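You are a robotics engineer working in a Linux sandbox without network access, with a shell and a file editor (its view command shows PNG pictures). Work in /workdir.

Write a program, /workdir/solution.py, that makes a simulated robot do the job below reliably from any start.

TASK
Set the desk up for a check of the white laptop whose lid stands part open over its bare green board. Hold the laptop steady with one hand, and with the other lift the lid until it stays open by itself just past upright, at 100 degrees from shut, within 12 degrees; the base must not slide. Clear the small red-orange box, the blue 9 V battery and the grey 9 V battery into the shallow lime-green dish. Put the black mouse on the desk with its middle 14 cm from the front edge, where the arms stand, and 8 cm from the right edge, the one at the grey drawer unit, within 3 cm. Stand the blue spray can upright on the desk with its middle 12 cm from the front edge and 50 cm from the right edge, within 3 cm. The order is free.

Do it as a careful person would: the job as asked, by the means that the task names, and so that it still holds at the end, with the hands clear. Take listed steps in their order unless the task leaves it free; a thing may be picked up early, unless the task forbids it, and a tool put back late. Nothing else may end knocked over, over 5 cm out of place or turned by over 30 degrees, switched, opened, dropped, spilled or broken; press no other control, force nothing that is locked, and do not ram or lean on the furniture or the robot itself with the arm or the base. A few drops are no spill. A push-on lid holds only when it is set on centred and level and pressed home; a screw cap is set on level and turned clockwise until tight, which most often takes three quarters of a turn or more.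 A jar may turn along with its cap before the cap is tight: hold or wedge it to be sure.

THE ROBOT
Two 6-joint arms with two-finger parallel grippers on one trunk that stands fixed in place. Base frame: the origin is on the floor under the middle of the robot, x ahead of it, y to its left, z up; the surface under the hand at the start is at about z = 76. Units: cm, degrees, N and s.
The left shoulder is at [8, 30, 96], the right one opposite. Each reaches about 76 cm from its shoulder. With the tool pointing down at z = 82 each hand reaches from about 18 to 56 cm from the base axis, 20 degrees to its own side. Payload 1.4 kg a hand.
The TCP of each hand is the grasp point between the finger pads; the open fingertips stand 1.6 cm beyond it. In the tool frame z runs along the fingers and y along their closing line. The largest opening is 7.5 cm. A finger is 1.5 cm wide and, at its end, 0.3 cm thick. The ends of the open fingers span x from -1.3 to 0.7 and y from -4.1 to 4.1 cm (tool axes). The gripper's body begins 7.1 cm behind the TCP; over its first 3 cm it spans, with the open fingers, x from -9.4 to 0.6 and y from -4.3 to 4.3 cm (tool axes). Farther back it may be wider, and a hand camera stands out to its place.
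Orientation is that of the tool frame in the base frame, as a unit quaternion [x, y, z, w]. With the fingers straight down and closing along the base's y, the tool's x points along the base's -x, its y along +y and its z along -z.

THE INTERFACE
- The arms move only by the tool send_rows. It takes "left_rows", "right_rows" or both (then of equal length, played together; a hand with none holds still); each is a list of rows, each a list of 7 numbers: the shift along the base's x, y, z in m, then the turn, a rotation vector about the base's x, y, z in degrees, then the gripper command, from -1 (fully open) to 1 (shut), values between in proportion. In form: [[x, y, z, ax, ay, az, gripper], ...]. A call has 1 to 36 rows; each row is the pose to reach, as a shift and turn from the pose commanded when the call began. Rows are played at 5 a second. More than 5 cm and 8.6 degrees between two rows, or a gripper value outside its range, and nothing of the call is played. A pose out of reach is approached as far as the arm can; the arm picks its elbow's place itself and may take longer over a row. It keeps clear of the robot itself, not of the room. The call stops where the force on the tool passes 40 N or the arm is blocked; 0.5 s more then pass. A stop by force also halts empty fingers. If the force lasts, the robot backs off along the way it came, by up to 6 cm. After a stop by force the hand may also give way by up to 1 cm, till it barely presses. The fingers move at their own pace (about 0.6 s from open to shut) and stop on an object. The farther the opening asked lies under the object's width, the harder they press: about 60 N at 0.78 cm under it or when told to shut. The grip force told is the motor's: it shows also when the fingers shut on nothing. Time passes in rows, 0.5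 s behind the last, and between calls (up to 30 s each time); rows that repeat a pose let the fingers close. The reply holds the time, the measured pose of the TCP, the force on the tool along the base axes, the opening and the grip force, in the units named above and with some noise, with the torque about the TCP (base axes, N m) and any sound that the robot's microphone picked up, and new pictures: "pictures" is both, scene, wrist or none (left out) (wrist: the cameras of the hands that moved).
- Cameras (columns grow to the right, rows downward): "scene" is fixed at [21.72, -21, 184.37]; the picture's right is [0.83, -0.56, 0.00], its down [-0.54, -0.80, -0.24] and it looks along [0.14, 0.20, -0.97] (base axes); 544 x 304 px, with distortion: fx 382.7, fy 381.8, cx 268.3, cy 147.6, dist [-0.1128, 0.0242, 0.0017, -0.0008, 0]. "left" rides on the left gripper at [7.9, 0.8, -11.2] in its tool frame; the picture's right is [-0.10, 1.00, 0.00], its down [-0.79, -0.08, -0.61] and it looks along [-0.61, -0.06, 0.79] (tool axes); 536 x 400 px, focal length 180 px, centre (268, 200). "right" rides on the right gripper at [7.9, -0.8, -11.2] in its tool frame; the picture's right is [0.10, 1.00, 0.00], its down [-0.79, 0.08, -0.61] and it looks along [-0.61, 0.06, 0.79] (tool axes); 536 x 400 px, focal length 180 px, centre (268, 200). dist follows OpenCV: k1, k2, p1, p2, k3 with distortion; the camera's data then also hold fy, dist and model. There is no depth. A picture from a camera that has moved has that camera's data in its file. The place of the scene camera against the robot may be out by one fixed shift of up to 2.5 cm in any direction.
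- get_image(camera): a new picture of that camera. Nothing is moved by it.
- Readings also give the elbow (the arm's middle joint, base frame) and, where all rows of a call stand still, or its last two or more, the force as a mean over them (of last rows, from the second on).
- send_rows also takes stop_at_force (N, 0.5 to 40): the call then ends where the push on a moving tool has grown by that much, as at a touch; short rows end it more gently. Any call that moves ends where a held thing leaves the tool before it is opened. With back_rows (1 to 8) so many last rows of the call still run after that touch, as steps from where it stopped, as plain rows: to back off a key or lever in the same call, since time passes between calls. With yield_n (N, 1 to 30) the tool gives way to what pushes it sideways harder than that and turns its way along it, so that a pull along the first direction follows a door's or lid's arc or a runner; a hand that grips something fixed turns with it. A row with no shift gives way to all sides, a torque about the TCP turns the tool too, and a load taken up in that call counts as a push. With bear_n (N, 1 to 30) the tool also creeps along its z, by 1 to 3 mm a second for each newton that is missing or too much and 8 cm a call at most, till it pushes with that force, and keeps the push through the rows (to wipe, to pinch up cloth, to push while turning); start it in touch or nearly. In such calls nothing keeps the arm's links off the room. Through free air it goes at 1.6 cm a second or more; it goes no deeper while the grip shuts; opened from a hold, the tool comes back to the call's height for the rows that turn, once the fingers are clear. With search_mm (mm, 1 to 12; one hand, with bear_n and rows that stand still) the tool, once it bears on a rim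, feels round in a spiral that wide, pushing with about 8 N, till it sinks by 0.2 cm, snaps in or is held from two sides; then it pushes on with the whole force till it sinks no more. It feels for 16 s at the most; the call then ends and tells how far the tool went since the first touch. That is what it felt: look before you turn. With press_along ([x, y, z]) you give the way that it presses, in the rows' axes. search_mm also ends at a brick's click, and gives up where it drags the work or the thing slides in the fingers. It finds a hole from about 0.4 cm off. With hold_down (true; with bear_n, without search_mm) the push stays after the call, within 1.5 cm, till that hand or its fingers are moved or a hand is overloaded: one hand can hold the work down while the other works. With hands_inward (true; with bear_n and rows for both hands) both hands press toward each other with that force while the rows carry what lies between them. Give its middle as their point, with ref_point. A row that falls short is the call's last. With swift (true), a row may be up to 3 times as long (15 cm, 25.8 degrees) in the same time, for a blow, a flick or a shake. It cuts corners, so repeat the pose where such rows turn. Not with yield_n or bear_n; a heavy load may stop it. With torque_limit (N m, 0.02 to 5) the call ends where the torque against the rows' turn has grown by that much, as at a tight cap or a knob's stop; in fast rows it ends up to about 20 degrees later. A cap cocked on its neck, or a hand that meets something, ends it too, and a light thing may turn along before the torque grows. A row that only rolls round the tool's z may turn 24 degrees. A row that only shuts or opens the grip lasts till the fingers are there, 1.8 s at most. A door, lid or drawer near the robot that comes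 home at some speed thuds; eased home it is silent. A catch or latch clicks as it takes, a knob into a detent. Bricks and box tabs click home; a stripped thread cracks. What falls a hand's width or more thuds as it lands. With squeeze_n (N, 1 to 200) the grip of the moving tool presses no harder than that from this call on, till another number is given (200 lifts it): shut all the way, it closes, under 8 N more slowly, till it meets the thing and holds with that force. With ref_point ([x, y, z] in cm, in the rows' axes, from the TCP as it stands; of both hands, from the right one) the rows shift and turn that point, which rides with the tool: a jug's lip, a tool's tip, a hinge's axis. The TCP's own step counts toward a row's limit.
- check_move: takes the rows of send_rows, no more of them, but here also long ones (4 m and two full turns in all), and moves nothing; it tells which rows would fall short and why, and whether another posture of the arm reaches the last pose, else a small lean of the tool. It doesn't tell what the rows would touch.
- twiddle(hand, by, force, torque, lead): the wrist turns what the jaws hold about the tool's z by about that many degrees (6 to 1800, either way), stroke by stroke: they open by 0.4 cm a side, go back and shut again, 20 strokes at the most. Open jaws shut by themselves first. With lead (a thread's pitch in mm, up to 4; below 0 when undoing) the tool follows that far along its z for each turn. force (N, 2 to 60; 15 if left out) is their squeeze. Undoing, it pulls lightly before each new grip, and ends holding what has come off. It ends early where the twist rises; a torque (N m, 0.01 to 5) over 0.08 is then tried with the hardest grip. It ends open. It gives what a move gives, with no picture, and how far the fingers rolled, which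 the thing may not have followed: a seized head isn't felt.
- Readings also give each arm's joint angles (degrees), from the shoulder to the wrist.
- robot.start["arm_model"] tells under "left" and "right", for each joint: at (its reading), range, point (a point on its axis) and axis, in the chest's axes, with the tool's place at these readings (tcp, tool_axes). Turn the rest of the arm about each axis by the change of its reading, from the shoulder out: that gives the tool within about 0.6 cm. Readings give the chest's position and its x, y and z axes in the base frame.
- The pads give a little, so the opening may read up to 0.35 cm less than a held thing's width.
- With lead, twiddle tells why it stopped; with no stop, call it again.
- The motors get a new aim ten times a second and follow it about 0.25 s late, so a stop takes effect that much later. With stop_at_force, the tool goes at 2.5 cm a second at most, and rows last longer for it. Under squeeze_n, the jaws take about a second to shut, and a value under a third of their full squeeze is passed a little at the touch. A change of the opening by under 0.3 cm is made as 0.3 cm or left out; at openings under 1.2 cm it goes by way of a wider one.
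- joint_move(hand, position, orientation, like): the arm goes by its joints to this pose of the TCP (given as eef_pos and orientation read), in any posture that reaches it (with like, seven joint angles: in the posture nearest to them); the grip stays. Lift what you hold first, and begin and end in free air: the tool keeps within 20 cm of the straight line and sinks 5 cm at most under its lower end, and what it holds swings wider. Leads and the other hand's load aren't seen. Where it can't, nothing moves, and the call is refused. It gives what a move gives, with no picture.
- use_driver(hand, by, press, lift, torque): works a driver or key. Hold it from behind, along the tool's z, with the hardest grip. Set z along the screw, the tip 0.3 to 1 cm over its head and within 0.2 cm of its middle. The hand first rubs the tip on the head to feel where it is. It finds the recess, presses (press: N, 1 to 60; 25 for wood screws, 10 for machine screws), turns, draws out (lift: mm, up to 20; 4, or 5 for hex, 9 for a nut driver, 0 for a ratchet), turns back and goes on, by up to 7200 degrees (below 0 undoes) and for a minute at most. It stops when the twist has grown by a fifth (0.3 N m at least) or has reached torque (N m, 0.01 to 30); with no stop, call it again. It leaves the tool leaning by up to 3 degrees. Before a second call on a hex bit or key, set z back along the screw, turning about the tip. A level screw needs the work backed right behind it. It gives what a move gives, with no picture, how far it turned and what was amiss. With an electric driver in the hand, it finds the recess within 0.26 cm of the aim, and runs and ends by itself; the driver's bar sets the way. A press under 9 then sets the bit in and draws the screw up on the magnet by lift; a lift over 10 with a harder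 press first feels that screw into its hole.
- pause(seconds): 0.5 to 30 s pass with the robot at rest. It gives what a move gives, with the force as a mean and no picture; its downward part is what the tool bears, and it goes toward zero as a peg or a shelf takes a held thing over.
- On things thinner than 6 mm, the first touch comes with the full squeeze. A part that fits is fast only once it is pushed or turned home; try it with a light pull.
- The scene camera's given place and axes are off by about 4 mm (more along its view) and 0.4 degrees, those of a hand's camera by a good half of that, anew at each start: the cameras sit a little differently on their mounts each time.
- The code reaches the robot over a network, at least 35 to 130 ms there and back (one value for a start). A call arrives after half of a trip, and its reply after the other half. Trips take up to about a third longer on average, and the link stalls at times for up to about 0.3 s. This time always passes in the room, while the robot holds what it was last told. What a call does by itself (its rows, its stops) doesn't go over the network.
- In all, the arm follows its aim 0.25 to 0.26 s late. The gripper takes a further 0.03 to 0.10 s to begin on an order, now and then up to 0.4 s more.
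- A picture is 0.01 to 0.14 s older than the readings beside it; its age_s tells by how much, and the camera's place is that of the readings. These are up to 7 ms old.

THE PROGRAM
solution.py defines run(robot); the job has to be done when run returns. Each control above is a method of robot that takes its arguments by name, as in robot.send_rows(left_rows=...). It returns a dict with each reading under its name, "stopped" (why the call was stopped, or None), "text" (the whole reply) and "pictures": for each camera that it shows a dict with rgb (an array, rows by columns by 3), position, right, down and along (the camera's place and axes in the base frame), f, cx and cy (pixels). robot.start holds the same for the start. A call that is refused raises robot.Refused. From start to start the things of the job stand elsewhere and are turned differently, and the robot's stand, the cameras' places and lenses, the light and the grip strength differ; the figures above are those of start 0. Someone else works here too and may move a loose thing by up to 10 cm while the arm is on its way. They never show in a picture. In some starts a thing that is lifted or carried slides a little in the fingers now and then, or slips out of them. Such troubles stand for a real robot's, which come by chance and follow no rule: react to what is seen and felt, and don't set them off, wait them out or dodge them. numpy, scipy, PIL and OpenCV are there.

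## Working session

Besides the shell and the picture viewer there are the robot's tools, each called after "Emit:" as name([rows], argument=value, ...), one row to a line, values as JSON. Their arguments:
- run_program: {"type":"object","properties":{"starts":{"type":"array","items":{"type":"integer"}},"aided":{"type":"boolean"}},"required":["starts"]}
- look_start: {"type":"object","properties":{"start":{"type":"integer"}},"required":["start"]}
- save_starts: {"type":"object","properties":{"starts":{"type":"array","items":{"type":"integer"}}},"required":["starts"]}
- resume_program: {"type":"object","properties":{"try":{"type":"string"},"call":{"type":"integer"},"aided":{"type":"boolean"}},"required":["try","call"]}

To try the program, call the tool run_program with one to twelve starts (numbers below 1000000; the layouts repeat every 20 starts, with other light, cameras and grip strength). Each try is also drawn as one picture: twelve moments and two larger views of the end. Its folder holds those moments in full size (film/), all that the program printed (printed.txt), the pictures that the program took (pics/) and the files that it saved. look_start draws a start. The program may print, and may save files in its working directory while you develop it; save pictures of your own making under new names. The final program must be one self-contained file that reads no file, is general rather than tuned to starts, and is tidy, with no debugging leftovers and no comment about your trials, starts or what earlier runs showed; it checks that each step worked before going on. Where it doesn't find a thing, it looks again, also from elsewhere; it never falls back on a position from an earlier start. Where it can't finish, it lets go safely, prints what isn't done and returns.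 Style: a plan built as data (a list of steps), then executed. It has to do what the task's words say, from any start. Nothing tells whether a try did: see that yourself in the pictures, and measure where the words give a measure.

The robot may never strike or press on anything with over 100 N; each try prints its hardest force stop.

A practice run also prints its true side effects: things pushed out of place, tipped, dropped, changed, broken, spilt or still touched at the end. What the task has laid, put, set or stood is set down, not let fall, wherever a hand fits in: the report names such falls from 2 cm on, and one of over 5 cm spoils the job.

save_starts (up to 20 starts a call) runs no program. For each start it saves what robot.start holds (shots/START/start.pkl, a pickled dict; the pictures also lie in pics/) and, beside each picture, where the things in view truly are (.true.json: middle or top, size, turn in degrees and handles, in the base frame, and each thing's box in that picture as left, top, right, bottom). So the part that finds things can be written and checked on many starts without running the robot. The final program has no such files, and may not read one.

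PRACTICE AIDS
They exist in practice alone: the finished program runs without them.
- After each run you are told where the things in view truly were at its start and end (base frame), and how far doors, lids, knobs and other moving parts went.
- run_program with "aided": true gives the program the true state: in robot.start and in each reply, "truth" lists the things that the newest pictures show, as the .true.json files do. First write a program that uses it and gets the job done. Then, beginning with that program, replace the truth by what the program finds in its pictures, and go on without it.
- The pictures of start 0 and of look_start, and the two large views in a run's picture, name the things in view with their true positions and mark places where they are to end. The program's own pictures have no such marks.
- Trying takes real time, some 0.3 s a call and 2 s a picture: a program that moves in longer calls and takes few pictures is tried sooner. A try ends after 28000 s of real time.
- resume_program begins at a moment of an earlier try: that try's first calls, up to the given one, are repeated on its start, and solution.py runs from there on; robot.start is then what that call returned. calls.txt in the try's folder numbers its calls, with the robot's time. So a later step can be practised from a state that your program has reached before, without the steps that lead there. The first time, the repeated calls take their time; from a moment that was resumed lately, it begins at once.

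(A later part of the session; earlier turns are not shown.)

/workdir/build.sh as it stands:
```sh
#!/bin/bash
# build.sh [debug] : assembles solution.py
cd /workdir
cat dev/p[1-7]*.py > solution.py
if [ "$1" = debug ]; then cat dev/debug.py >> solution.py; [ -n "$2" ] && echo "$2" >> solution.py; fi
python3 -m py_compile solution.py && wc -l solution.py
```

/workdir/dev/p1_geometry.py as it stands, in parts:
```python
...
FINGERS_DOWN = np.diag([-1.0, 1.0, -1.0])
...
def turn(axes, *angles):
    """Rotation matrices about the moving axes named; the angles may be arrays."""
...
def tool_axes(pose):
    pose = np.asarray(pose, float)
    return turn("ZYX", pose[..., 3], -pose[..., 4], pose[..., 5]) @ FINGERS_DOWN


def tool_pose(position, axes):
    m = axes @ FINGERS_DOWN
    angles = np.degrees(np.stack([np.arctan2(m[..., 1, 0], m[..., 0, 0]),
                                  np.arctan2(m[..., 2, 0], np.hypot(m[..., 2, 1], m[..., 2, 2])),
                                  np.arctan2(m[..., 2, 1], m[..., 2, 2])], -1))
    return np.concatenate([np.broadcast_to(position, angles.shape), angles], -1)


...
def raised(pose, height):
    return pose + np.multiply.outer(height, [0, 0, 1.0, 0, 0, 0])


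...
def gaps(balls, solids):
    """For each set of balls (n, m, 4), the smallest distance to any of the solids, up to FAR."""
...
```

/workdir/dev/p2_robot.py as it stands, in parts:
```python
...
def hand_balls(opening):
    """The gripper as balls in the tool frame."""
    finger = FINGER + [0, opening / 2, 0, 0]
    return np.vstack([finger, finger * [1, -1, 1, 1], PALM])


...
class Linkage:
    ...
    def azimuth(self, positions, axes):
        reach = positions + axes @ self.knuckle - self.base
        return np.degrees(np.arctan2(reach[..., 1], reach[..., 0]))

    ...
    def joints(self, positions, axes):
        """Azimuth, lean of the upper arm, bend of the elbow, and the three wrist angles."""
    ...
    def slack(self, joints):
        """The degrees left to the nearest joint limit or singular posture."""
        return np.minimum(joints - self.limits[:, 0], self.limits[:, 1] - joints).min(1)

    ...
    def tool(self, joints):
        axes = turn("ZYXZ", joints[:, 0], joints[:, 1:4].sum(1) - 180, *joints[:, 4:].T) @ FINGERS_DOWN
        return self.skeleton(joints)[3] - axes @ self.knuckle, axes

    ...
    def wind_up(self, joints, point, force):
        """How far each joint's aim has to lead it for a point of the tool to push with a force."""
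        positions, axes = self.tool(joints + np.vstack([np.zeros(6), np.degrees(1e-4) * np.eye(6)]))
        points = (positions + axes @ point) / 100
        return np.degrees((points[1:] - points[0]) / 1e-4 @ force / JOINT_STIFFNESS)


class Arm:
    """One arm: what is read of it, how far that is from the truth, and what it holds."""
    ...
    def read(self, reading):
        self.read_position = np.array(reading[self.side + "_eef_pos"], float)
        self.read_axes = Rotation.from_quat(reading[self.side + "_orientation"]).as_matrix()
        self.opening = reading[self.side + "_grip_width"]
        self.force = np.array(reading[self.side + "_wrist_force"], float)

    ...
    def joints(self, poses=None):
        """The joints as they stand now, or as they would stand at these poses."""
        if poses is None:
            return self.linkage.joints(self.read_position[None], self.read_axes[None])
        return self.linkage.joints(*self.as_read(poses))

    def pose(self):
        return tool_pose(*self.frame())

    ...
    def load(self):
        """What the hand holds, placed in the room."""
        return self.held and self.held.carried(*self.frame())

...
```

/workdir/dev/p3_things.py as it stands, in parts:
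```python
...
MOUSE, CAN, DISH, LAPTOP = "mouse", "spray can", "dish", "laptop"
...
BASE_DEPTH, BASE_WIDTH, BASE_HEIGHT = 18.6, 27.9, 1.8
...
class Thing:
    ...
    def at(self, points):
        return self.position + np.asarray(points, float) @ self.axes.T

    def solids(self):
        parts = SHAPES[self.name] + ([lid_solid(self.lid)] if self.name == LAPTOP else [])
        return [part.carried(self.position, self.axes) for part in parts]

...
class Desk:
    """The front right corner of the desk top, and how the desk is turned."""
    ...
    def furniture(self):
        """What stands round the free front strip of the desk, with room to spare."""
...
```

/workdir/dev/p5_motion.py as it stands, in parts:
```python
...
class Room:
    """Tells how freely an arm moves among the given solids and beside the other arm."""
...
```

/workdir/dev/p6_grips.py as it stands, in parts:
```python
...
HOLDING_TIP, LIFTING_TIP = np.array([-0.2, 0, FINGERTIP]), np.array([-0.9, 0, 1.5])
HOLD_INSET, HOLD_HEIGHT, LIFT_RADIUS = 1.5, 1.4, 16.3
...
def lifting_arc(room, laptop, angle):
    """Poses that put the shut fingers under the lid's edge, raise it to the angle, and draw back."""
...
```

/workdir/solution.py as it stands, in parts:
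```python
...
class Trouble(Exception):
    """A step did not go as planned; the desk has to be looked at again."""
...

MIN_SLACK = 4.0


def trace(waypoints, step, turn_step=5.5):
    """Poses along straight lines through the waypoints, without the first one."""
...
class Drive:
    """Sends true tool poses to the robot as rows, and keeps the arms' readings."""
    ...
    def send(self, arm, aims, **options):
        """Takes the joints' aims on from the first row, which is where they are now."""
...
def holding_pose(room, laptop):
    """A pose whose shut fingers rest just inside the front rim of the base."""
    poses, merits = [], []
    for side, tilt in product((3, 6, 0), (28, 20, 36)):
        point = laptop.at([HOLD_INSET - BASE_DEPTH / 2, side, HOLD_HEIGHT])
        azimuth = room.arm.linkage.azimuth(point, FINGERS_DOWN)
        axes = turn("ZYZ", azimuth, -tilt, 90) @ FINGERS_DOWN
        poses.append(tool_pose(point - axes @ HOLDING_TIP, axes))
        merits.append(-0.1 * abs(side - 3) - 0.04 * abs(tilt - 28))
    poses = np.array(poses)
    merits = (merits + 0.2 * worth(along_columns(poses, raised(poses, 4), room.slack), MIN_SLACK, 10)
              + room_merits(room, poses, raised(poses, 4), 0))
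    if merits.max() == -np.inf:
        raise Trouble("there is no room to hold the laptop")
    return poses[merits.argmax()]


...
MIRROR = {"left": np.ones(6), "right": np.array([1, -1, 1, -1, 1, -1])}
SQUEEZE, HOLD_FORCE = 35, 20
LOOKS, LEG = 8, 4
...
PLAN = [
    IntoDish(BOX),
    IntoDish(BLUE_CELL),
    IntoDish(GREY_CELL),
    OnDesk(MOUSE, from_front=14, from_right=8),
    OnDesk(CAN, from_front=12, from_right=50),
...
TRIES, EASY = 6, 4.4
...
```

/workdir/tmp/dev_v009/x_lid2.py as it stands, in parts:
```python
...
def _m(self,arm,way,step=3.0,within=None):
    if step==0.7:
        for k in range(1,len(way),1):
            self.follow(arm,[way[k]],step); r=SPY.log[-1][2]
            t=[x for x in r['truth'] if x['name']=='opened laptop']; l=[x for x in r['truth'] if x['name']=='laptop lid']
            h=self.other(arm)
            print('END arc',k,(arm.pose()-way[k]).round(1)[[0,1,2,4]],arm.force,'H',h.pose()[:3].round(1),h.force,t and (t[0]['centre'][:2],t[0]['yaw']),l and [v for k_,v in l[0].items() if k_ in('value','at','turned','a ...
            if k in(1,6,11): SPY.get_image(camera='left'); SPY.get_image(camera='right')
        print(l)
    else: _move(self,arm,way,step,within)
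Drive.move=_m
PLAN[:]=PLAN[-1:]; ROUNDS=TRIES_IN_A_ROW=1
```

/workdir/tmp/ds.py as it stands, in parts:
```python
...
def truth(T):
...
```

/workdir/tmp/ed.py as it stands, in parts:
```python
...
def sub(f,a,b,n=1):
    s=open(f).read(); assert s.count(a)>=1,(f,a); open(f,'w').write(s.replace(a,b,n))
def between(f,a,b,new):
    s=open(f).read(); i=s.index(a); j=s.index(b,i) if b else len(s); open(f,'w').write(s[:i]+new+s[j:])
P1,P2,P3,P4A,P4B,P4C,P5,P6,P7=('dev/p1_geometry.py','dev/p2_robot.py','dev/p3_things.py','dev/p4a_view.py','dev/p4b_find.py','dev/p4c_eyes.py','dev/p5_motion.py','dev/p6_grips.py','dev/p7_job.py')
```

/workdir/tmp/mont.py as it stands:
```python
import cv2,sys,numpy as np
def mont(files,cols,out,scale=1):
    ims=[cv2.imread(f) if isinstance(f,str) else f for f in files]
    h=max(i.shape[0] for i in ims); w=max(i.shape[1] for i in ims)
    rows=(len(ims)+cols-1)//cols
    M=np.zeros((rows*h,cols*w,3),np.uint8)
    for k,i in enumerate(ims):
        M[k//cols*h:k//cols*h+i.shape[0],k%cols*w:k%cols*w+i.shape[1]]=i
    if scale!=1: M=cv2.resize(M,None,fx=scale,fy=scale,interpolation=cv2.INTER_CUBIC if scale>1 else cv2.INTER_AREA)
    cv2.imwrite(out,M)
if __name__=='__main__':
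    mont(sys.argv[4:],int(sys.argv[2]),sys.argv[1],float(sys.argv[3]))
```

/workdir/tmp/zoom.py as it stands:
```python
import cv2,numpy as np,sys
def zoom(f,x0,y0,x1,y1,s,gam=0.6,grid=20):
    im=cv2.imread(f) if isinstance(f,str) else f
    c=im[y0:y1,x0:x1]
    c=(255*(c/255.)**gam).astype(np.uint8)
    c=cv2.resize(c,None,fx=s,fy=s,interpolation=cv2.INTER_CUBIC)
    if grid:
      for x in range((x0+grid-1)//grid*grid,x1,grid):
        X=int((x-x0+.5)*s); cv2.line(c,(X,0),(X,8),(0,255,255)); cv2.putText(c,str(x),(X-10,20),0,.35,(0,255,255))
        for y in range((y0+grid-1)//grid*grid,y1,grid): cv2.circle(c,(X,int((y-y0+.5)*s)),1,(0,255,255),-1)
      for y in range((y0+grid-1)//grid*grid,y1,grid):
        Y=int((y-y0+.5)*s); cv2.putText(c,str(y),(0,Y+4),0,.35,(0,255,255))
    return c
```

```bash
cd /workdir/tmp; cat ds.py; cat t13.py; cat ed.py; cat > m5.py <<'E'
from ds import *
st=pickle.load(open('/workdir/shots/0/start.pkl','rb'))
for x0,y0 in ((15.5,-34),(15.5,-29),(25.5,-34),(25.5,-29)):
    desk=Desk(np.array([x0,y0,76.]),0); lap=Thing(LAPTOP,desk.point(36.2,19.7),turn('Z',-10),55)
    for tilt in (8,12,16,20,24,28):
      o=''
      for side in (0,3,6):
        Lh,Rh=Arm('left',st),Arm('right',st)
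        point=lap.at([HOLD_INSET-BASE_DEPTH/2,side,HOLD_HEIGHT]); az=Lh.linkage.azimuth(point,FINGERS_DOWN)
        axes=turn('ZYZ',az,-tilt,90)@FINGERS_DOWN; pose=tool_pose(point-axes@HOLDING_TIP,axes)
        Rh.read_position=np.array([31,-35,100.]); Rh.read_axes=tool_axes([0,0,0,58,30,0])
        room=Room(Lh,Rh,desk.furniture()+[lap.solids()[1]])
        sl=room.slack(np.array([pose,raised(pose,4)])).min(); g=room.gaps(np.array([pose,raised(pose,4)]),hand_balls(0)).min()
        Lh.read_position,Lh.read_axes,Lh.opening=pose[:3],axes,0
        J=Lh.joints(); lead=Lh.linkage.wind_up(J,HOLDING_TIP,lap.axes@[-.12,0,-1]*10); p,a=Lh.linkage.tool(np.vstack([J,J+lead]))
        try:
            r2=Room(Rh,Lh,desk.furniture()); arc=lifting_arc(r2,lap,100); ls=((arc[1,:3]+tool_axes(arc[1])@LIFTING_TIP-lap.position)@lap.axes)[1]; ag='%.0f/%.0f g%.1f'%(ls,arc[0,3]+10,r2.gaps(arc,hand_balls(0)).min())
        except Trouble: ag='none'
        o+=f' | s{side} sl {sl:.0f} g {g:.1f} w {np.abs(lead).max():.1f} d {np.linalg.norm(p[1]-p[0]):.1f} {ag}'
      print(x0,y0,tilt,o)
E
python3 m5.py
```

```text
import sys; sys.path.insert(0,'/workdir/tmp')
from util import *
import time
exec(''.join(open(f).read() for f in sorted(glob.glob('/workdir/dev/p[1-7]*.py'))))
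def truth(T):
    out={}; cells=[]
    for x in T:
        n=x['name']
        if 'centre' not in x or 'yaw' not in x: continue
        c=x['centre']; m={'small orange box':BOX,'wireless mouse':MOUSE,'green parts dish':DISH,'contact cleaner can':CAN,'opened laptop':LAPTOP}.get(n)
        if m: out[m]=resting(m,c[0],c[1],turn('Z',x['yaw']+{LAPTOP:90,CAN:180}.get(m,0)))
        if n=='9 V battery': cells.append(x)
    lap=out[LAPTOP]; lap.lid=55
    for x in cells:
        m=BLUE_CELL if x['centre'][1]>lap.position[1]+14 else GREY_CELL
        out[m]=resting(m,*x['centre'][:2],turn('Z',x['yaw']))
    return out,Desk(lap.position-[36.2,19.7,0],0.)
def sets():
    "yield (tag, start, reading, {cam:picture}, truth list)"
    for f in sorted(glob.glob('/workdir/runs/006_start*/log.pkl')):
        L=pickle.load(open(f,'rb')); s=int(f.split('start')[1].split('/')[0]); k=0; pics={}
        for n,kw,r in L:
            if n=='send_rows': last=r
            if n=='get_image':
                pics.update(r['pictures'])
                if len(pics)==3: yield f'{s}.{k}',L[0][2],last,pics,load(s)[1]; k+=1; pics={}
def starts(r=range(40)):
    for s in r:
        st,T=load(s); yield f'{s}.s',st,st,st['pictures'],T
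# offline planning test with true things, free order; args: start[:seed]
from ds import *
class R:
    Refused=ValueError
def free_spot(E,t):
    return min(gaps(t.balls()[None],E.solids(t.name)+[E.desk.mat()])[0]-1.5,E.desk.measure(t.middle).min()-(6 if t.name==DISH else 2.5))>0 and (t.name==DISH or not in_dish(t.middle,E.things[DISH],-2))
for arg in sys.argv[1:]:
    s,*seed=map(int,arg.split(':'))
    st,T=load(s); r=R(); r.start=st; H=Hands(r); E=H.eyes; E.things,E.desk=truth(T); note=''
    if seed:
        rng=np.random.default_rng(seed[0]*100+s)
        for n in rng.choice([BOX,BLUE_CELL,GREY_CELL,MOUSE,CAN],2,replace=False):
            for _ in range(50):
                t=E.things[n]; p=t.middle+rng.uniform(3,10)*heading(rng.uniform(0,360)); ax=turn('Z',rng.uniform(0,360))
                if seed[0]>=100: ax=ax@RESTS[n][min(1,len(RESTS[n])-1)]
                if n==CAN and seed[0]>=100: ax=ax@turn('Z',rng.uniform(75,285))
                t=resting(n,*p[:2],ax)
                if free_spot(E,t): E.things[n]=t; note+=f' {n[:4]}@{E.desk.measure(t.middle).round()}'; break
    def put(a,p): a.read_position,a.read_axes=p[:3].copy(),tool_axes(p)
    def go(a,route,step=3,within=None):
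        put(a,route[-1]); a.opening=a.jaws if not a.held else a.opening
    H.drive.move=go; H.drive.follow=go
    for a in H.arms: put(a,VANTAGES[0]*MIRROR[a.side])
    out=f'{arg}{note}:'; todo=list(PLAN[:5]); t0=time.time()
    while todo:
      step=next_step(todo,H); todo.remove(step)
      try:
        g=H.choose_grip(step,H.arms,3); a=g.arm; a.jaws=g.opening
        H.travel(a,overhead(H.room(a),g.above)); H.travel(a,g.above,.5); put(a,g.pose); a.opening=g.width; th=E.things.pop(step.name); a.take(th,g.width); put(a,raised(g.pose,carry_height(step.name)))
        rel=best_release(H.room(a),a.held,g.width,set_down_axes(th),*step.spots(E)); over=raised(rel.pose,carry_height(step.name)-(0.4 if step.watched else 0))
        way=H.room(a).route(over,np.vstack([hand_balls(a.opening),a.held.balls()]),1.4,E.ground); top=max(way[:,2])-max(over[2],a.pose()[2])
        put(a,rel.pose); H.forget_load(a); a.opening=a.jaws=rel.opening; put(a,rel.above); H.park(a)
        out+=f' | {step.name[:4]} {a.side[0]} p{g.pose[4]:.0f} {g.merit:.1f}/{rel.merit:.1f}'+(f' UP{top:.1f}' if top>.3 else '')
      except Trouble as e:
        out+=f' | TROUBLE {step.name[:4]} {str(e)[9:24]}'
        for a in H.arms:
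            if a.held: H.forget_load(a)
            put(a,VANTAGES[0]*MIRROR[a.side])
    print(out,f'{time.time()-t0:.0f}s',flush=True)
import os; os.chdir('/workdir')
def sub(f,a,b,n=1):
    s=open(f).read(); assert s.count(a)>=1,(f,a); open(f,'w').write(s.replace(a,b,n))
def between(f,a,b,new):
    s=open(f).read(); i=s.index(a); j=s.index(b,i) if b else len(s); open(f,'w').write(s[:i]+new+s[j:])
P1,P2,P3,P4A,P4B,P4C,P5,P6,P7=('dev/p1_geometry.py','dev/p2_robot.py','dev/p3_things.py','dev/p4a_view.py','dev/p4b_find.py','dev/p4c_eyes.py','dev/p5_motion.py','dev/p6_grips.py','dev/p7_job.py')
15.5 -34 8  | s0 sl -15 g 0.5 w 4.0 d 6.2 -9/25 g2.6 | s3 sl 2 g 0.6 w 4.0 d 6.2 -4/35 g2.4 | s6 sl 19 g 0.9 w 3.8 d 6.1 -4/25 g3.6
15.5 -34 12  | s0 sl 2 g 0.9 w 4.4 d 6.9 -6/35 g2.2 | s3 sl 20 g 1.1 w 4.5 d 6.7 -4/35 g3.0 | s6 sl 30 g 1.3 w 4.5 d 6.6 -4/25 g3.8
15.5 -34 16  | s0 sl 20 g 1.3 w 5.4 d 7.4 -6/35 g2.8 | s3 sl 29 g 1.5 w 5.4 d 7.3 -4/25 g2.0 | s6 sl 30 g 1.7 w 5.5 d 7.1 -4/25 g3.8
15.5 -34 20  | s0 sl 29 g 1.7 w 6.3 d 8.0 -6/25 g2.0 | s3 sl 29 g 2.0 w 6.4 d 7.8 -4/25 g2.7 | s6 sl 30 g 2.2 w 6.4 d 7.6 -4/25 g3.8
15.5 -34 24  | s0 sl 29 g 2.2 w 7.3 d 8.5 -4/35 g2.6 | s3 sl 29 g 2.5 w 7.3 d 8.3 -4/25 g3.4 | s6 sl 30 g 2.7 w 7.3 d 8.1 -4/25 g3.8
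15.5 -34 28  | s0 sl 29 g 2.7 w 8.1 d 9.0 -4/25 g1.9 | s3 sl 29 g 3.0 w 8.2 d 8.8 -4/25 g3.8 | s6 sl 30 g 3.3 w 8.2 d 8.6 -4/25 g3.8
15.5 -29 8  | s0 sl 20 g 0.7 w 3.8 d 6.0 -9/25 g2.6 | s3 sl 30 g 1.0 w 3.7 d 5.9 -4/35 g2.2 | s6 sl 30 g 1.2 w 3.6 d 5.7 -4/25 g3.4
15.5 -29 12  | s0 sl 29 g 1.2 w 4.5 d 6.5 -6/35 g1.9 | s3 sl 30 g 1.4 w 4.5 d 6.4 -4/35 g2.7 | s6 sl 30 g 1.6 w 4.5 d 6.3 -4/25 g3.8
15.5 -29 16  | s0 sl 29 g 1.6 w 5.4 d 7.1 -6/35 g2.6 | s3 sl 30 g 1.8 w 5.5 d 6.9 -4/35 g3.3 | s6 sl 30 g 2.1 w 5.5 d 6.8 -4/25 g3.8
15.5 -29 20  | s0 sl 29 g 2.1 w 6.4 d 7.6 -6/35 g2.8 | s3 sl 30 g 2.3 w 6.4 d 7.4 -4/25 g2.3 | s6 sl 30 g 2.6 w 6.4 d 7.3 -4/25 g3.8
15.5 -29 24  | s0 sl 29 g 2.6 w 7.3 d 8.1 -4/35 g2.2 | s3 sl 30 g 2.9 w 7.3 d 7.9 -4/25 g3.0 | s6 sl 30 g 3.2 w 7.3 d 7.8 -4/25 g3.8
15.5 -29 28  | s0 sl 29 g 3.1 w 8.2 d 8.6 -4/35 g3.0 | s3 sl 30 g 3.4 w 8.2 d 8.4 -4/25 g3.8 | s6 sl 30 g 3.8 w 8.2 d 8.3 -4/25 g3.8
25.5 -34 8  | s0 sl -15 g 1.0 w 4.1 d 6.3 -9/25 g2.6 | s3 sl -15 g 1.1 w 4.1 d 6.3 -4/35 g2.0 | s6 sl -15 g 1.4 w 4.1 d 6.3 -4/25 g3.3
25.5 -34 12  | s0 sl -15 g 1.4 w 4.5 d 7.0 -9/25 g2.6 | s3 sl -15 g 1.6 w 4.5 d 7.0 -4/35 g2.5 | s6 sl -15 g 1.8 w 4.6 d 7.0 -4/25 g3.7
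25.5 -34 16  | s0 sl -15 g 1.8 w 5.5 d 7.7 -6/35 g2.3 | s3 sl -15 g 2.0 w 5.5 d 7.7 -4/35 g3.1 | s6 sl -15 g 2.3 w 5.5 d 7.7 -4/25 g3.8
25.5 -34 20  | s0 sl -15 g 2.3 w 6.4 d 8.4 -6/35 g2.8 | s3 sl -15 g 2.6 w 6.5 d 8.4 -4/25 g2.1 | s6 sl -9 g 2.8 w 6.5 d 8.5 -4/25 g3.8
25.5 -34 24  | s0 sl -15 g 2.9 w 7.3 d 9.2 -6/25 g2.1 | s3 sl -0 g 3.1 w 7.4 d 9.2 -4/25 g2.8 | s6 sl 16 g 3.4 w 7.4 d 9.1 -4/25 g3.8
25.5 -34 28  | s0 sl 3 g 3.4 w 8.2 d 9.9 -4/35 g2.8 | s3 sl 18 g 3.7 w 8.2 d 9.8 -4/25 g3.5 | s6 sl 28 g 3.8 w 8.2 d 9.6 -4/25 g3.8
25.5 -29 8  | s0 sl -15 g 1.3 w 4.1 d 6.3 -9/25 g2.4 | s3 sl -15 g 1.5 w 4.1 d 6.3 -6/25 g2.2 | s6 sl -15 g 1.7 w 4.1 d 6.3 -4/25 g3.1
25.5 -29 12  | s0 sl -15 g 1.7 w 4.6 d 7.0 -9/25 g2.6 | s3 sl -15 g 1.9 w 4.6 d 7.0 -4/35 g2.2 | s6 sl -15 g 2.2 w 4.6 d 7.0 -4/25 g3.4
25.5 -29 16  | s0 sl -15 g 2.2 w 5.5 d 7.7 -6/35 g2.0 | s3 sl -15 g 2.4 w 5.5 d 7.7 -4/35 g2.7 | s6 sl 9 g 2.7 w 5.6 d 7.7 -4/25 g3.8
25.5 -29 20  | s0 sl -2 g 2.7 w 6.5 d 8.4 -6/35 g2.6 | s3 sl 14 g 3.0 w 6.5 d 8.3 -4/35 g3.3 | s6 sl 23 g 3.3 w 6.5 d 8.2 -4/25 g3.8
25.5 -29 24  | s0 sl 18 g 3.3 w 7.4 d 9.0 -6/35 g2.8 | s3 sl 27 g 3.5 w 7.4 d 8.9 -4/25 g2.3 | s6 sl 30 g 3.8 w 7.4 d 8.8 -4/25 g3.8
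25.5 -29 28  | s0 sl 29 g 3.8 w 8.2 d 9.6 -4/35 g2.4 | s3 sl 30 g 3.8 w 8.3 d 9.4 -4/25 g3.1 | s6 sl 30 g 3.8 w 8.3 d 9.3 -4/25 g3.8
```

```bash
cd /workdir; cat > dev/x_lid3.py <<'E'

@contextmanager
def _pr(self,arm,point,force):
    joints=arm.joints(); unit=arm.linkage.wind_up(joints,point,force/np.linalg.norm(force)); f0=0
    for f in [10]+list(range(11,25)):
        st=self.send(arm,joints+np.outer(np.r_[np.linspace(f0,f,7 if f0==0 else 3),f,f,f],unit)); f0=f
        p,a=arm.linkage.tool(np.vstack([joints,joints+f*unit]))
        print('END press',f,'lead %.1f %.1f'%(np.linalg.norm(p[1]-p[0]),np.degrees(Rotation.from_matrix(a[1]@a[0].T).magnitude())),(f*unit).round(1),arm.pose().round(1),arm.force,(st or '')[:30])
        if st: break
    raise Trouble('x')
    yield
Drive.pressing=_pr
PLAN[:]=PLAN[-1:]; TRIES=1
E
./build.sh debug; cat dev/x_lid3.py >> solution.py; sed -i 's/product((3, 6, 0), (28, 20, 36))/product((3, 6, 0), (16,))/' solution.py; grep -h "^desk" runs/012*/debug.txt | cut -c1-100
```

```text
1776 solution.py
desk Desk(corner=array([ 25.25, -30.  ,  76.  ]), yaw=np.float64(0.0)) shift [-0.15 -1.87 -0.  ] [(a
desk Desk(corner=array([ 16. , -29.5,  76. ]), yaw=np.float64(0.0)) shift [0.01 0.27 0.  ] [(array([
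desk Desk(corner=array([ 25.  , -28.72,  76.  ]), yaw=np.float64(-0.5)) shift [-0.07 -1.47 -0.  ] [(
desk Desk(corner=array([ 15.5 , -34.25,  76.  ]), yaw=np.float64(0.0)) shift [1.48 1.75 0.  ] [(arra
```

Emit:
run_program(starts=[14], aided=true)

```text
start 14: the program ran to its end; ended at 68 s after 33 calls; force stops 0; side effects: none; picture: runs/015_start14/film.png
truly, at the start (base frame, cm): opened laptop middle [51.7, -9.3, 76.9], turned -100.0 degrees; laptop lid middle [56.1, -10.1, 85.7], turned to 55.0 degrees (shut 0.0, open 130.0); wireless mouse middle [21.8, -10.1, 77.5], turned -68.0 degrees; small orange box middle [33.4, 21.7, 77.2], turned -37.0 degrees; green parts dish middle [25.8, 5.1, 76.9], turned -22.0 degrees; 9 V battery middle [39.2, 27.3, 78.4], turned 106.0 degrees; 9 V battery middle [29.1, -13.5, 78.4], turned 98.0 degrees; contact cleaner can middle [43.3, 21.6, 81.3], turned 21.0 degrees; spray button middle [42.4, 20.8, 87.7], slid to -0.0 (shut 0.0, open 0.2); old toothbrush middle [56.0, 25.7, 77.3], turned 37.0 degrees; touchpad bracket middle [54.8, 45.2, 76.2], turned -94.0 degrees; keyboard ribbon middle [61.8, 31.5, 77.2], its own corners [[56.8, 32.8, 76.5], [56.8, 30.4, 76.9], [66.8, 30.1, 77.0], [67.0, 32.5, 77.0]], 100% lying open; woven work mat middle [67.3, 30.0, 76.1], turned -92.0 degrees; laptop top case middle [68.3, 32.9, 76.8], turned -93.0 degrees; red precision screwdriver middle [64.1, 17.9, 76.9], turned 86.0 degrees; laptop fan middle [49.9, 0.2, 77.2], turned to 0.0 degrees (shut 0.0, open 360.0)
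truly, at the end (base frame, cm): opened laptop middle [51.6, -9.2, 76.9], turned -101.0 degrees; laptop lid middle [55.9, -10.0, 85.7], turned to 54.4 degrees (shut 0.0, open 130.0); wireless mouse middle [21.8, -10.1, 77.5], turned -68.0 degrees; bare desk edge top [27.5, 41.0, 76.0], turned -90.0 degrees; small orange box middle [33.4, 21.7, 77.2], turned -37.0 degrees; green parts dish middle [25.8, 5.1, 76.9], turned -22.0 degrees; 9 V battery middle [39.2, 27.3, 78.4], turned 106.0 degrees; 9 V battery middle [29.1, -13.5, 78.4], turned 98.0 degrees; contact cleaner can middle [43.3, 21.6, 81.3], turned 21.0 degrees; spray button middle [42.4, 20.8, 87.7], slid to -0.0 (shut 0.0, open 0.2); touchpad bracket middle [54.8, 45.2, 76.2], turned -94.0 degrees; old toothbrush middle [56.0, 25.7, 77.3], turned 37.0 degrees; keyboard ribbon middle [61.8, 31.5, 77.2], its own corners [[56.8, 32.8, 76.5], [56.8, 30.4, 76.9], [66.8, 30.1, 77.0], [67.0, 32.5, 77.0]], 100% lying open; dead cell bin middle [71.0, -49.0, 100.2], turned -90.0 degrees; top grey unit drawer middle [64.4, -59.0, 85.4], slid to 0.0 (shut 0.0, open 36.5); woven work mat middle [67.3, 30.0, 76.1], turned -92.0 degrees
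truly, parts that move: laptop lid turns from 0 (shut) to 130 (open) degrees: 55 at the start, 54.4 to 55 on the way, 54.4 at the end; spray button slides from 0 (shut) to 2 (open) mm: -0 at the start, -0 to -0 on the way, -0 at the end; laptop fan turns from 0 (shut) to 360 (open) degrees: 0 at the start, 0 to 0 on the way, 0 at the end; top grey unit drawer slides from 0 (shut) to 365 (open) mm: 0 at the start, 0 to 0 on the way, 0 at the end; second grey unit drawer slides from 0 (shut) to 365 (open) mm: 0 at the start, 0 to 0 on the way, 0 at the end; tape roll turns from 0 (shut) to 360 (open) degrees: -0 at the start, -0 to -0 on the way, -0 at the end
END press 10 lead 6.8 11.4 [-0.2  3.7  2.4  5.1  2.2 -0.9] [ 44.   -4.8  77.9  50.8   0.1 -14.8] [-0.6 -0.6 11.2] 
END press 11 lead 7.4 12.6 [-0.3  4.1  2.6  5.7  2.4 -1. ] [ 43.9  -4.8  77.8  50.7   0.2 -14.6] [ 0.7 -0.2 12. ] 
END press 12 lead 8.1 13.7 [-0.3  4.4  2.8  6.2  2.7 -1. ] [ 43.9  -4.8  77.8  50.7   0.3 -14.4] [ 0.2 -0.6 13.2] 
END press 13 lead 8.7 14.9 [-0.3  4.8  3.1  6.7  2.9 -1.1] [ 43.8  -4.8  77.8  50.7   0.2 -14.3] [ 1.2 -0.1 14.4] 
END press 14 lead 9.4 16.0 [-0.3  5.2  3.3  7.2  3.1 -1.2] [ 43.9  -4.8  77.8  50.7   0.2 -14.3] [-0.4  0.3 14.7] 
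END press 15 lead 10.0 17.2 [-0.3  5.6  3.5  7.7  3.3 -1.3] [ 43.8  -4.7  77.7  50.7   0.2 -14.3] [ 0.4  0.  15.3] 
END press 16 lead 10.6 18.3 [-0.4  5.9  3.8  8.2  3.6 -1.4] [ 43.8  -4.8  77.7  50.6   0.3 -14.2] [ 2.1 -0.7 17.4] 
END press 17 lead 11.3 19.4 [-0.4  6.3  4.   8.7  3.8 -1.5] [ 43.8  -4.7  77.7  50.7   0.3 -14.2] [ 2.4 -1.  17.4] 
END press 18 lead 11.9 20.6 [-0.4  6.7  4.2  9.3  4.  -1.6] [ 43.7  -4.7  77.6  50.6   0.2 -14. ] [ 1.7 -1.  18.2] 
END press 19 lead 12.5 21.7 [-0.4  7.   4.5  9.8  4.2 -1.6] [ 43.6  -4.6  77.5  50.5   0.4 -13.8] [-0.2  0.5 19.6] 
END press 20 lead 13.2 22.9 [-0.5  7.4  4.7 10.3  4.5 -1.7] [ 43.6  -4.6  77.5  50.6   0.3 -13.3] [-0.3  0.6 21.1] 
END press 21 lead 13.8 24.0 [-0.5  7.8  4.9 10.8  4.7 -1.8] [ 43.5  -4.6  77.5  50.6   0.2 -13.3] [ 1.2 -0.5 21.4] 
END press 22 lead 14.4 25.2 [-0.5  8.1  5.2 11.3  4.9 -1.9] [ 43.5  -4.6  77.4  50.6   0.2 -13.3] [ 0.   1.  22.3] 
END press 23 lead 15.0 26.3 [-0.5  8.5  5.4 11.8  5.1 -2. ] [ 43.5  -4.6  77.4  50.4   0.2 -13.2] [ 1.8 -2.7 23.9] 
END press 24 lead 15.6 27.5 [-0.6  8.9  5.6 12.3  5.3 -2.1] [ 44.2  -5.2  78.1  50.7  -0.9 -15.3] [ 0.6 -0.1  2. ] stopped in row 5 (left hand): 
Trouble: x
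NOT done: hold the laptop and lift its lid to 100 degrees
END [ 33 t= 67.7] real 68s
```

```bash
cd /workdir/tmp; cat > m6.py <<'E'
from rp import *
for run in ('013_start1/','014_start1/','015_start14/'):
    L,S=pickle.load(open(f'/workdir/runs/{run}log.pkl','rb')); st=L[0][2]; arm=Arm('left',st)
    P,A=arm.read_position.copy(),arm.read_axes.copy(); rows=[]
    for i,(n,kw,r) in enumerate(L):
        if n=='send_rows' and 'left_rows' in kw:
            R=np.array(kw['left_rows'])[-1]; P=P+R[:3]*100; A=Rotation.from_rotvec(R[3:6],degrees=True).as_matrix()@A
            prev=arm.joints()[0]; arm.read(r); aim=arm.linkage.joints(P[None],A[None])[0]
            rows.append((i,aim-(prev if r['stopped'] else arm.joints()[0]),np.linalg.norm(P-arm.read_position),arm.force,r['left_ft_torque'],r['stopped']))
            if r['stopped']: break
    print(run)
    for x in rows[-5:]: print(x[0],x[1].round(1),round(x[2],1),x[3],x[4],(x[5] or '')[:70])
E
python3 m6.py
```

```text
013_start1/
17 [-0.1  1.2 -0.2 -0.  -0.3  0.3] 1.1 [-3.4  1.9  1.1] [0.08, 0.02, 0.0] 
18 [-0.3  4.3  1.6  6.2  1.  -1. ] 7.7 [1.8 0.  9.1] [0.03, -0.05, -0.02] 
19 [-0.3  4.5  2.4  6.3  1.2 -1. ] 8.6 [ 2.   0.7 11.5] [-0.01, -0.12, 0.07] 
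20 [-0.3  4.9  2.9  6.6  1.4 -1.2] 9.4 [-2.3  2.4 11.9] [0.0, -0.11, 0.08] 
21 [-0.4  5.3  3.1  7.4  1.6 -1.3] 10.9 [ 3.6 -2.2  0.6] [-0.05, 0.01, -0.02] stopped in row 5 (left hand): the arm was blocked; the commanded pose 
014_start1/
12 [ 0.2  0.8  0.3 -0.3 -0.4  0.1] 0.9 [ 0.8 -0.8  2.3] [0.06, 0.02, 0.08] 
13 [-0.1  1.   0.5 -0.5  0.3  0.2] 1.3 [ 0.5 -0.4  1.7] [0.02, 0.06, -0.04] 
14 [-0.2  4.1  2.2  6.1  1.4 -1.1] 8.0 [ 3.2 -0.8  8.9] [-0.01, -0.05, 0.08] 
15 [-0.2  4.1  3.2  6.1  1.5 -1.4] 8.8 [ 2.6 -1.2 10.5] [0.04, -0.06, 0.05] 
16 [-0.2  3.4  6.2  3.8  1.5 -1.5] 10.3 [ 2.8 -0.8 -0.6] [-0.11, -0.05, 0.01] stopped in row 5 (left hand): the arm was blocked; the commanded pose 
015_start14/
24 [-0.1  7.3  4.8  8.3  4.  -1.5] 12.5 [-0.3  0.6 21.1] [0.05, -0.27, 0.04] 
25 [-0.1  7.6  5.1  8.7  4.3 -1.6] 13.1 [ 1.2 -0.5 21.4] [0.05, -0.26, 0.0] 
26 [-0.2  8.   5.3  9.3  4.5 -1.7] 13.6 [ 0.   1.  22.3] [-0.03, -0.33, 0.01] 
27 [-0.2  8.4  5.5  9.9  4.8 -1.6] 14.2 [ 1.8 -2.7 23.9] [0.09, -0.35, 0.1] 
28 [-0.3  8.8  5.7 10.4  5.  -1.6] 15.9 [ 0.6 -0.1  2. ] [-0.06, -0.03, 0.01] stopped in row 5 (left hand): the arm was blocked (hand on something o
```

```bash
cd /workdir/tmp; cat > e22.py <<'E'
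from ed import *
between(P5,'    @contextmanager\n    def pressing',None,'''    @contextmanager
    def pressing(self, arm, point, force):
        """Keeps a point of the tool pressed on what it touches, with the force or as near as can be."""
        joints, touch = arm.joints(), arm.read_position
        lead = arm.linkage.wind_up(joints, point, force)
        lead *= min(1, LONGEST_LEAD / np.linalg.norm(arm.linkage.tool(joints + lead)[0] - touch))
        if self.send(arm, joints + np.outer(np.r_[np.linspace(0, 1, 9), 1], lead)):
            raise Trouble("the press was stopped")
        pressed = arm.read_position
        try:
            if np.linalg.norm(pressed - touch) > 1.5:
                raise Trouble("the pressing hand finds no firm support")
            yield
        finally:
            for share in (1, 0.75, 0.5, 0.25):
                if self.send(arm, joints + np.outer(share - np.linspace(0, 0.25, 3), lead)):
                    break
                if arm.read_position[2] > pressed[2] + 0.7:
                    break
''')
sub(P5,'MIN_SLACK = 4.0\n','MIN_SLACK = 4.0\n# The soft joints press by aiming beyond what they touch; much farther, and the arm counts as blocked.\nLONGEST_LEAD = 8.3\n')
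sub(P6,'product((3, 6, 0), (28, 20, 36))','product((3, 6, 0), (16, 20, 24, 28, 36))')
sub(P6,'- 0.04 * abs(tilt - 28))','- 0.05 * tilt)')
sub(P7,'SQUEEZE, HOLD_FORCE = 35, 20','SQUEEZE, HOLD_FORCE = 35, 15')
E
python3 e22.py; python3 - <<'E'
from ds import *
for s in range(20):
    st,T=load(s); t,d=truth(T); print(s,d.corner[:2].round(1),end='; ')
E
cd /workdir; sed -i 's/ROUNDS=TRIES_IN_A_ROW=1/TRIES=1/; s/^        print(l)$//; s/,l and \[v for.*$/)/' dev/x_lid2.py; cat dev/x_lid2.py;  ./build.sh debug; cat dev/x_lid2.py >> solution.py
```

```text
0 [ 20.5 -34. ]; 1 [ 25.5 -29. ]; 2 [ 25.5 -29. ]; 3 [ 15.5 -34. ]; 4 [ 20.5 -34. ]; 5 [ 15.5 -34. ]; 6 [ 25.5 -29. ]; 7 [ 15.5 -34. ]; 8 [ 25.5 -29. ]; 9 [ 20.5 -34. ]; 10 [ 20.5 -34. ]; 11 [ 20.5 -29. ]; 12 [ 20.5 -29. ]; 13 [ 20.5 -34. ]; 14 [ 15.5 -29. ]; 15 [ 20.5 -34. ]; 16 [ 20.5 -34. ]; 17 [ 20.5 -29. ]; 18 [ 20.5 -34. ]; 19 [ 20.5 -29. ]; 
_move=Drive.move
def _m(self,arm,way,step=3.0,within=None):
    if step==0.7:
        for k in range(1,len(way),1):
            self.follow(arm,[way[k]],step); r=SPY.log[-1][2]
            t=[x for x in r['truth'] if x['name']=='opened laptop']; l=[x for x in r['truth'] if x['name']=='laptop lid']
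            h=self.other(arm)
            print('END arc',k,(arm.pose()-way[k]).round(1)[[0,1,2,4]],arm.force,'H',h.pose()[:3].round(1),h.force,t and (t[0]['centre'][:2],t[0]['yaw']))
            if k in(1,6,11): SPY.get_image(camera='left'); SPY.get_image(camera='right')

    else: _move(self,arm,way,step,within)
Drive.move=_m
PLAN[:]=PLAN[-1:]; TRIES=1
1779 solution.py
```

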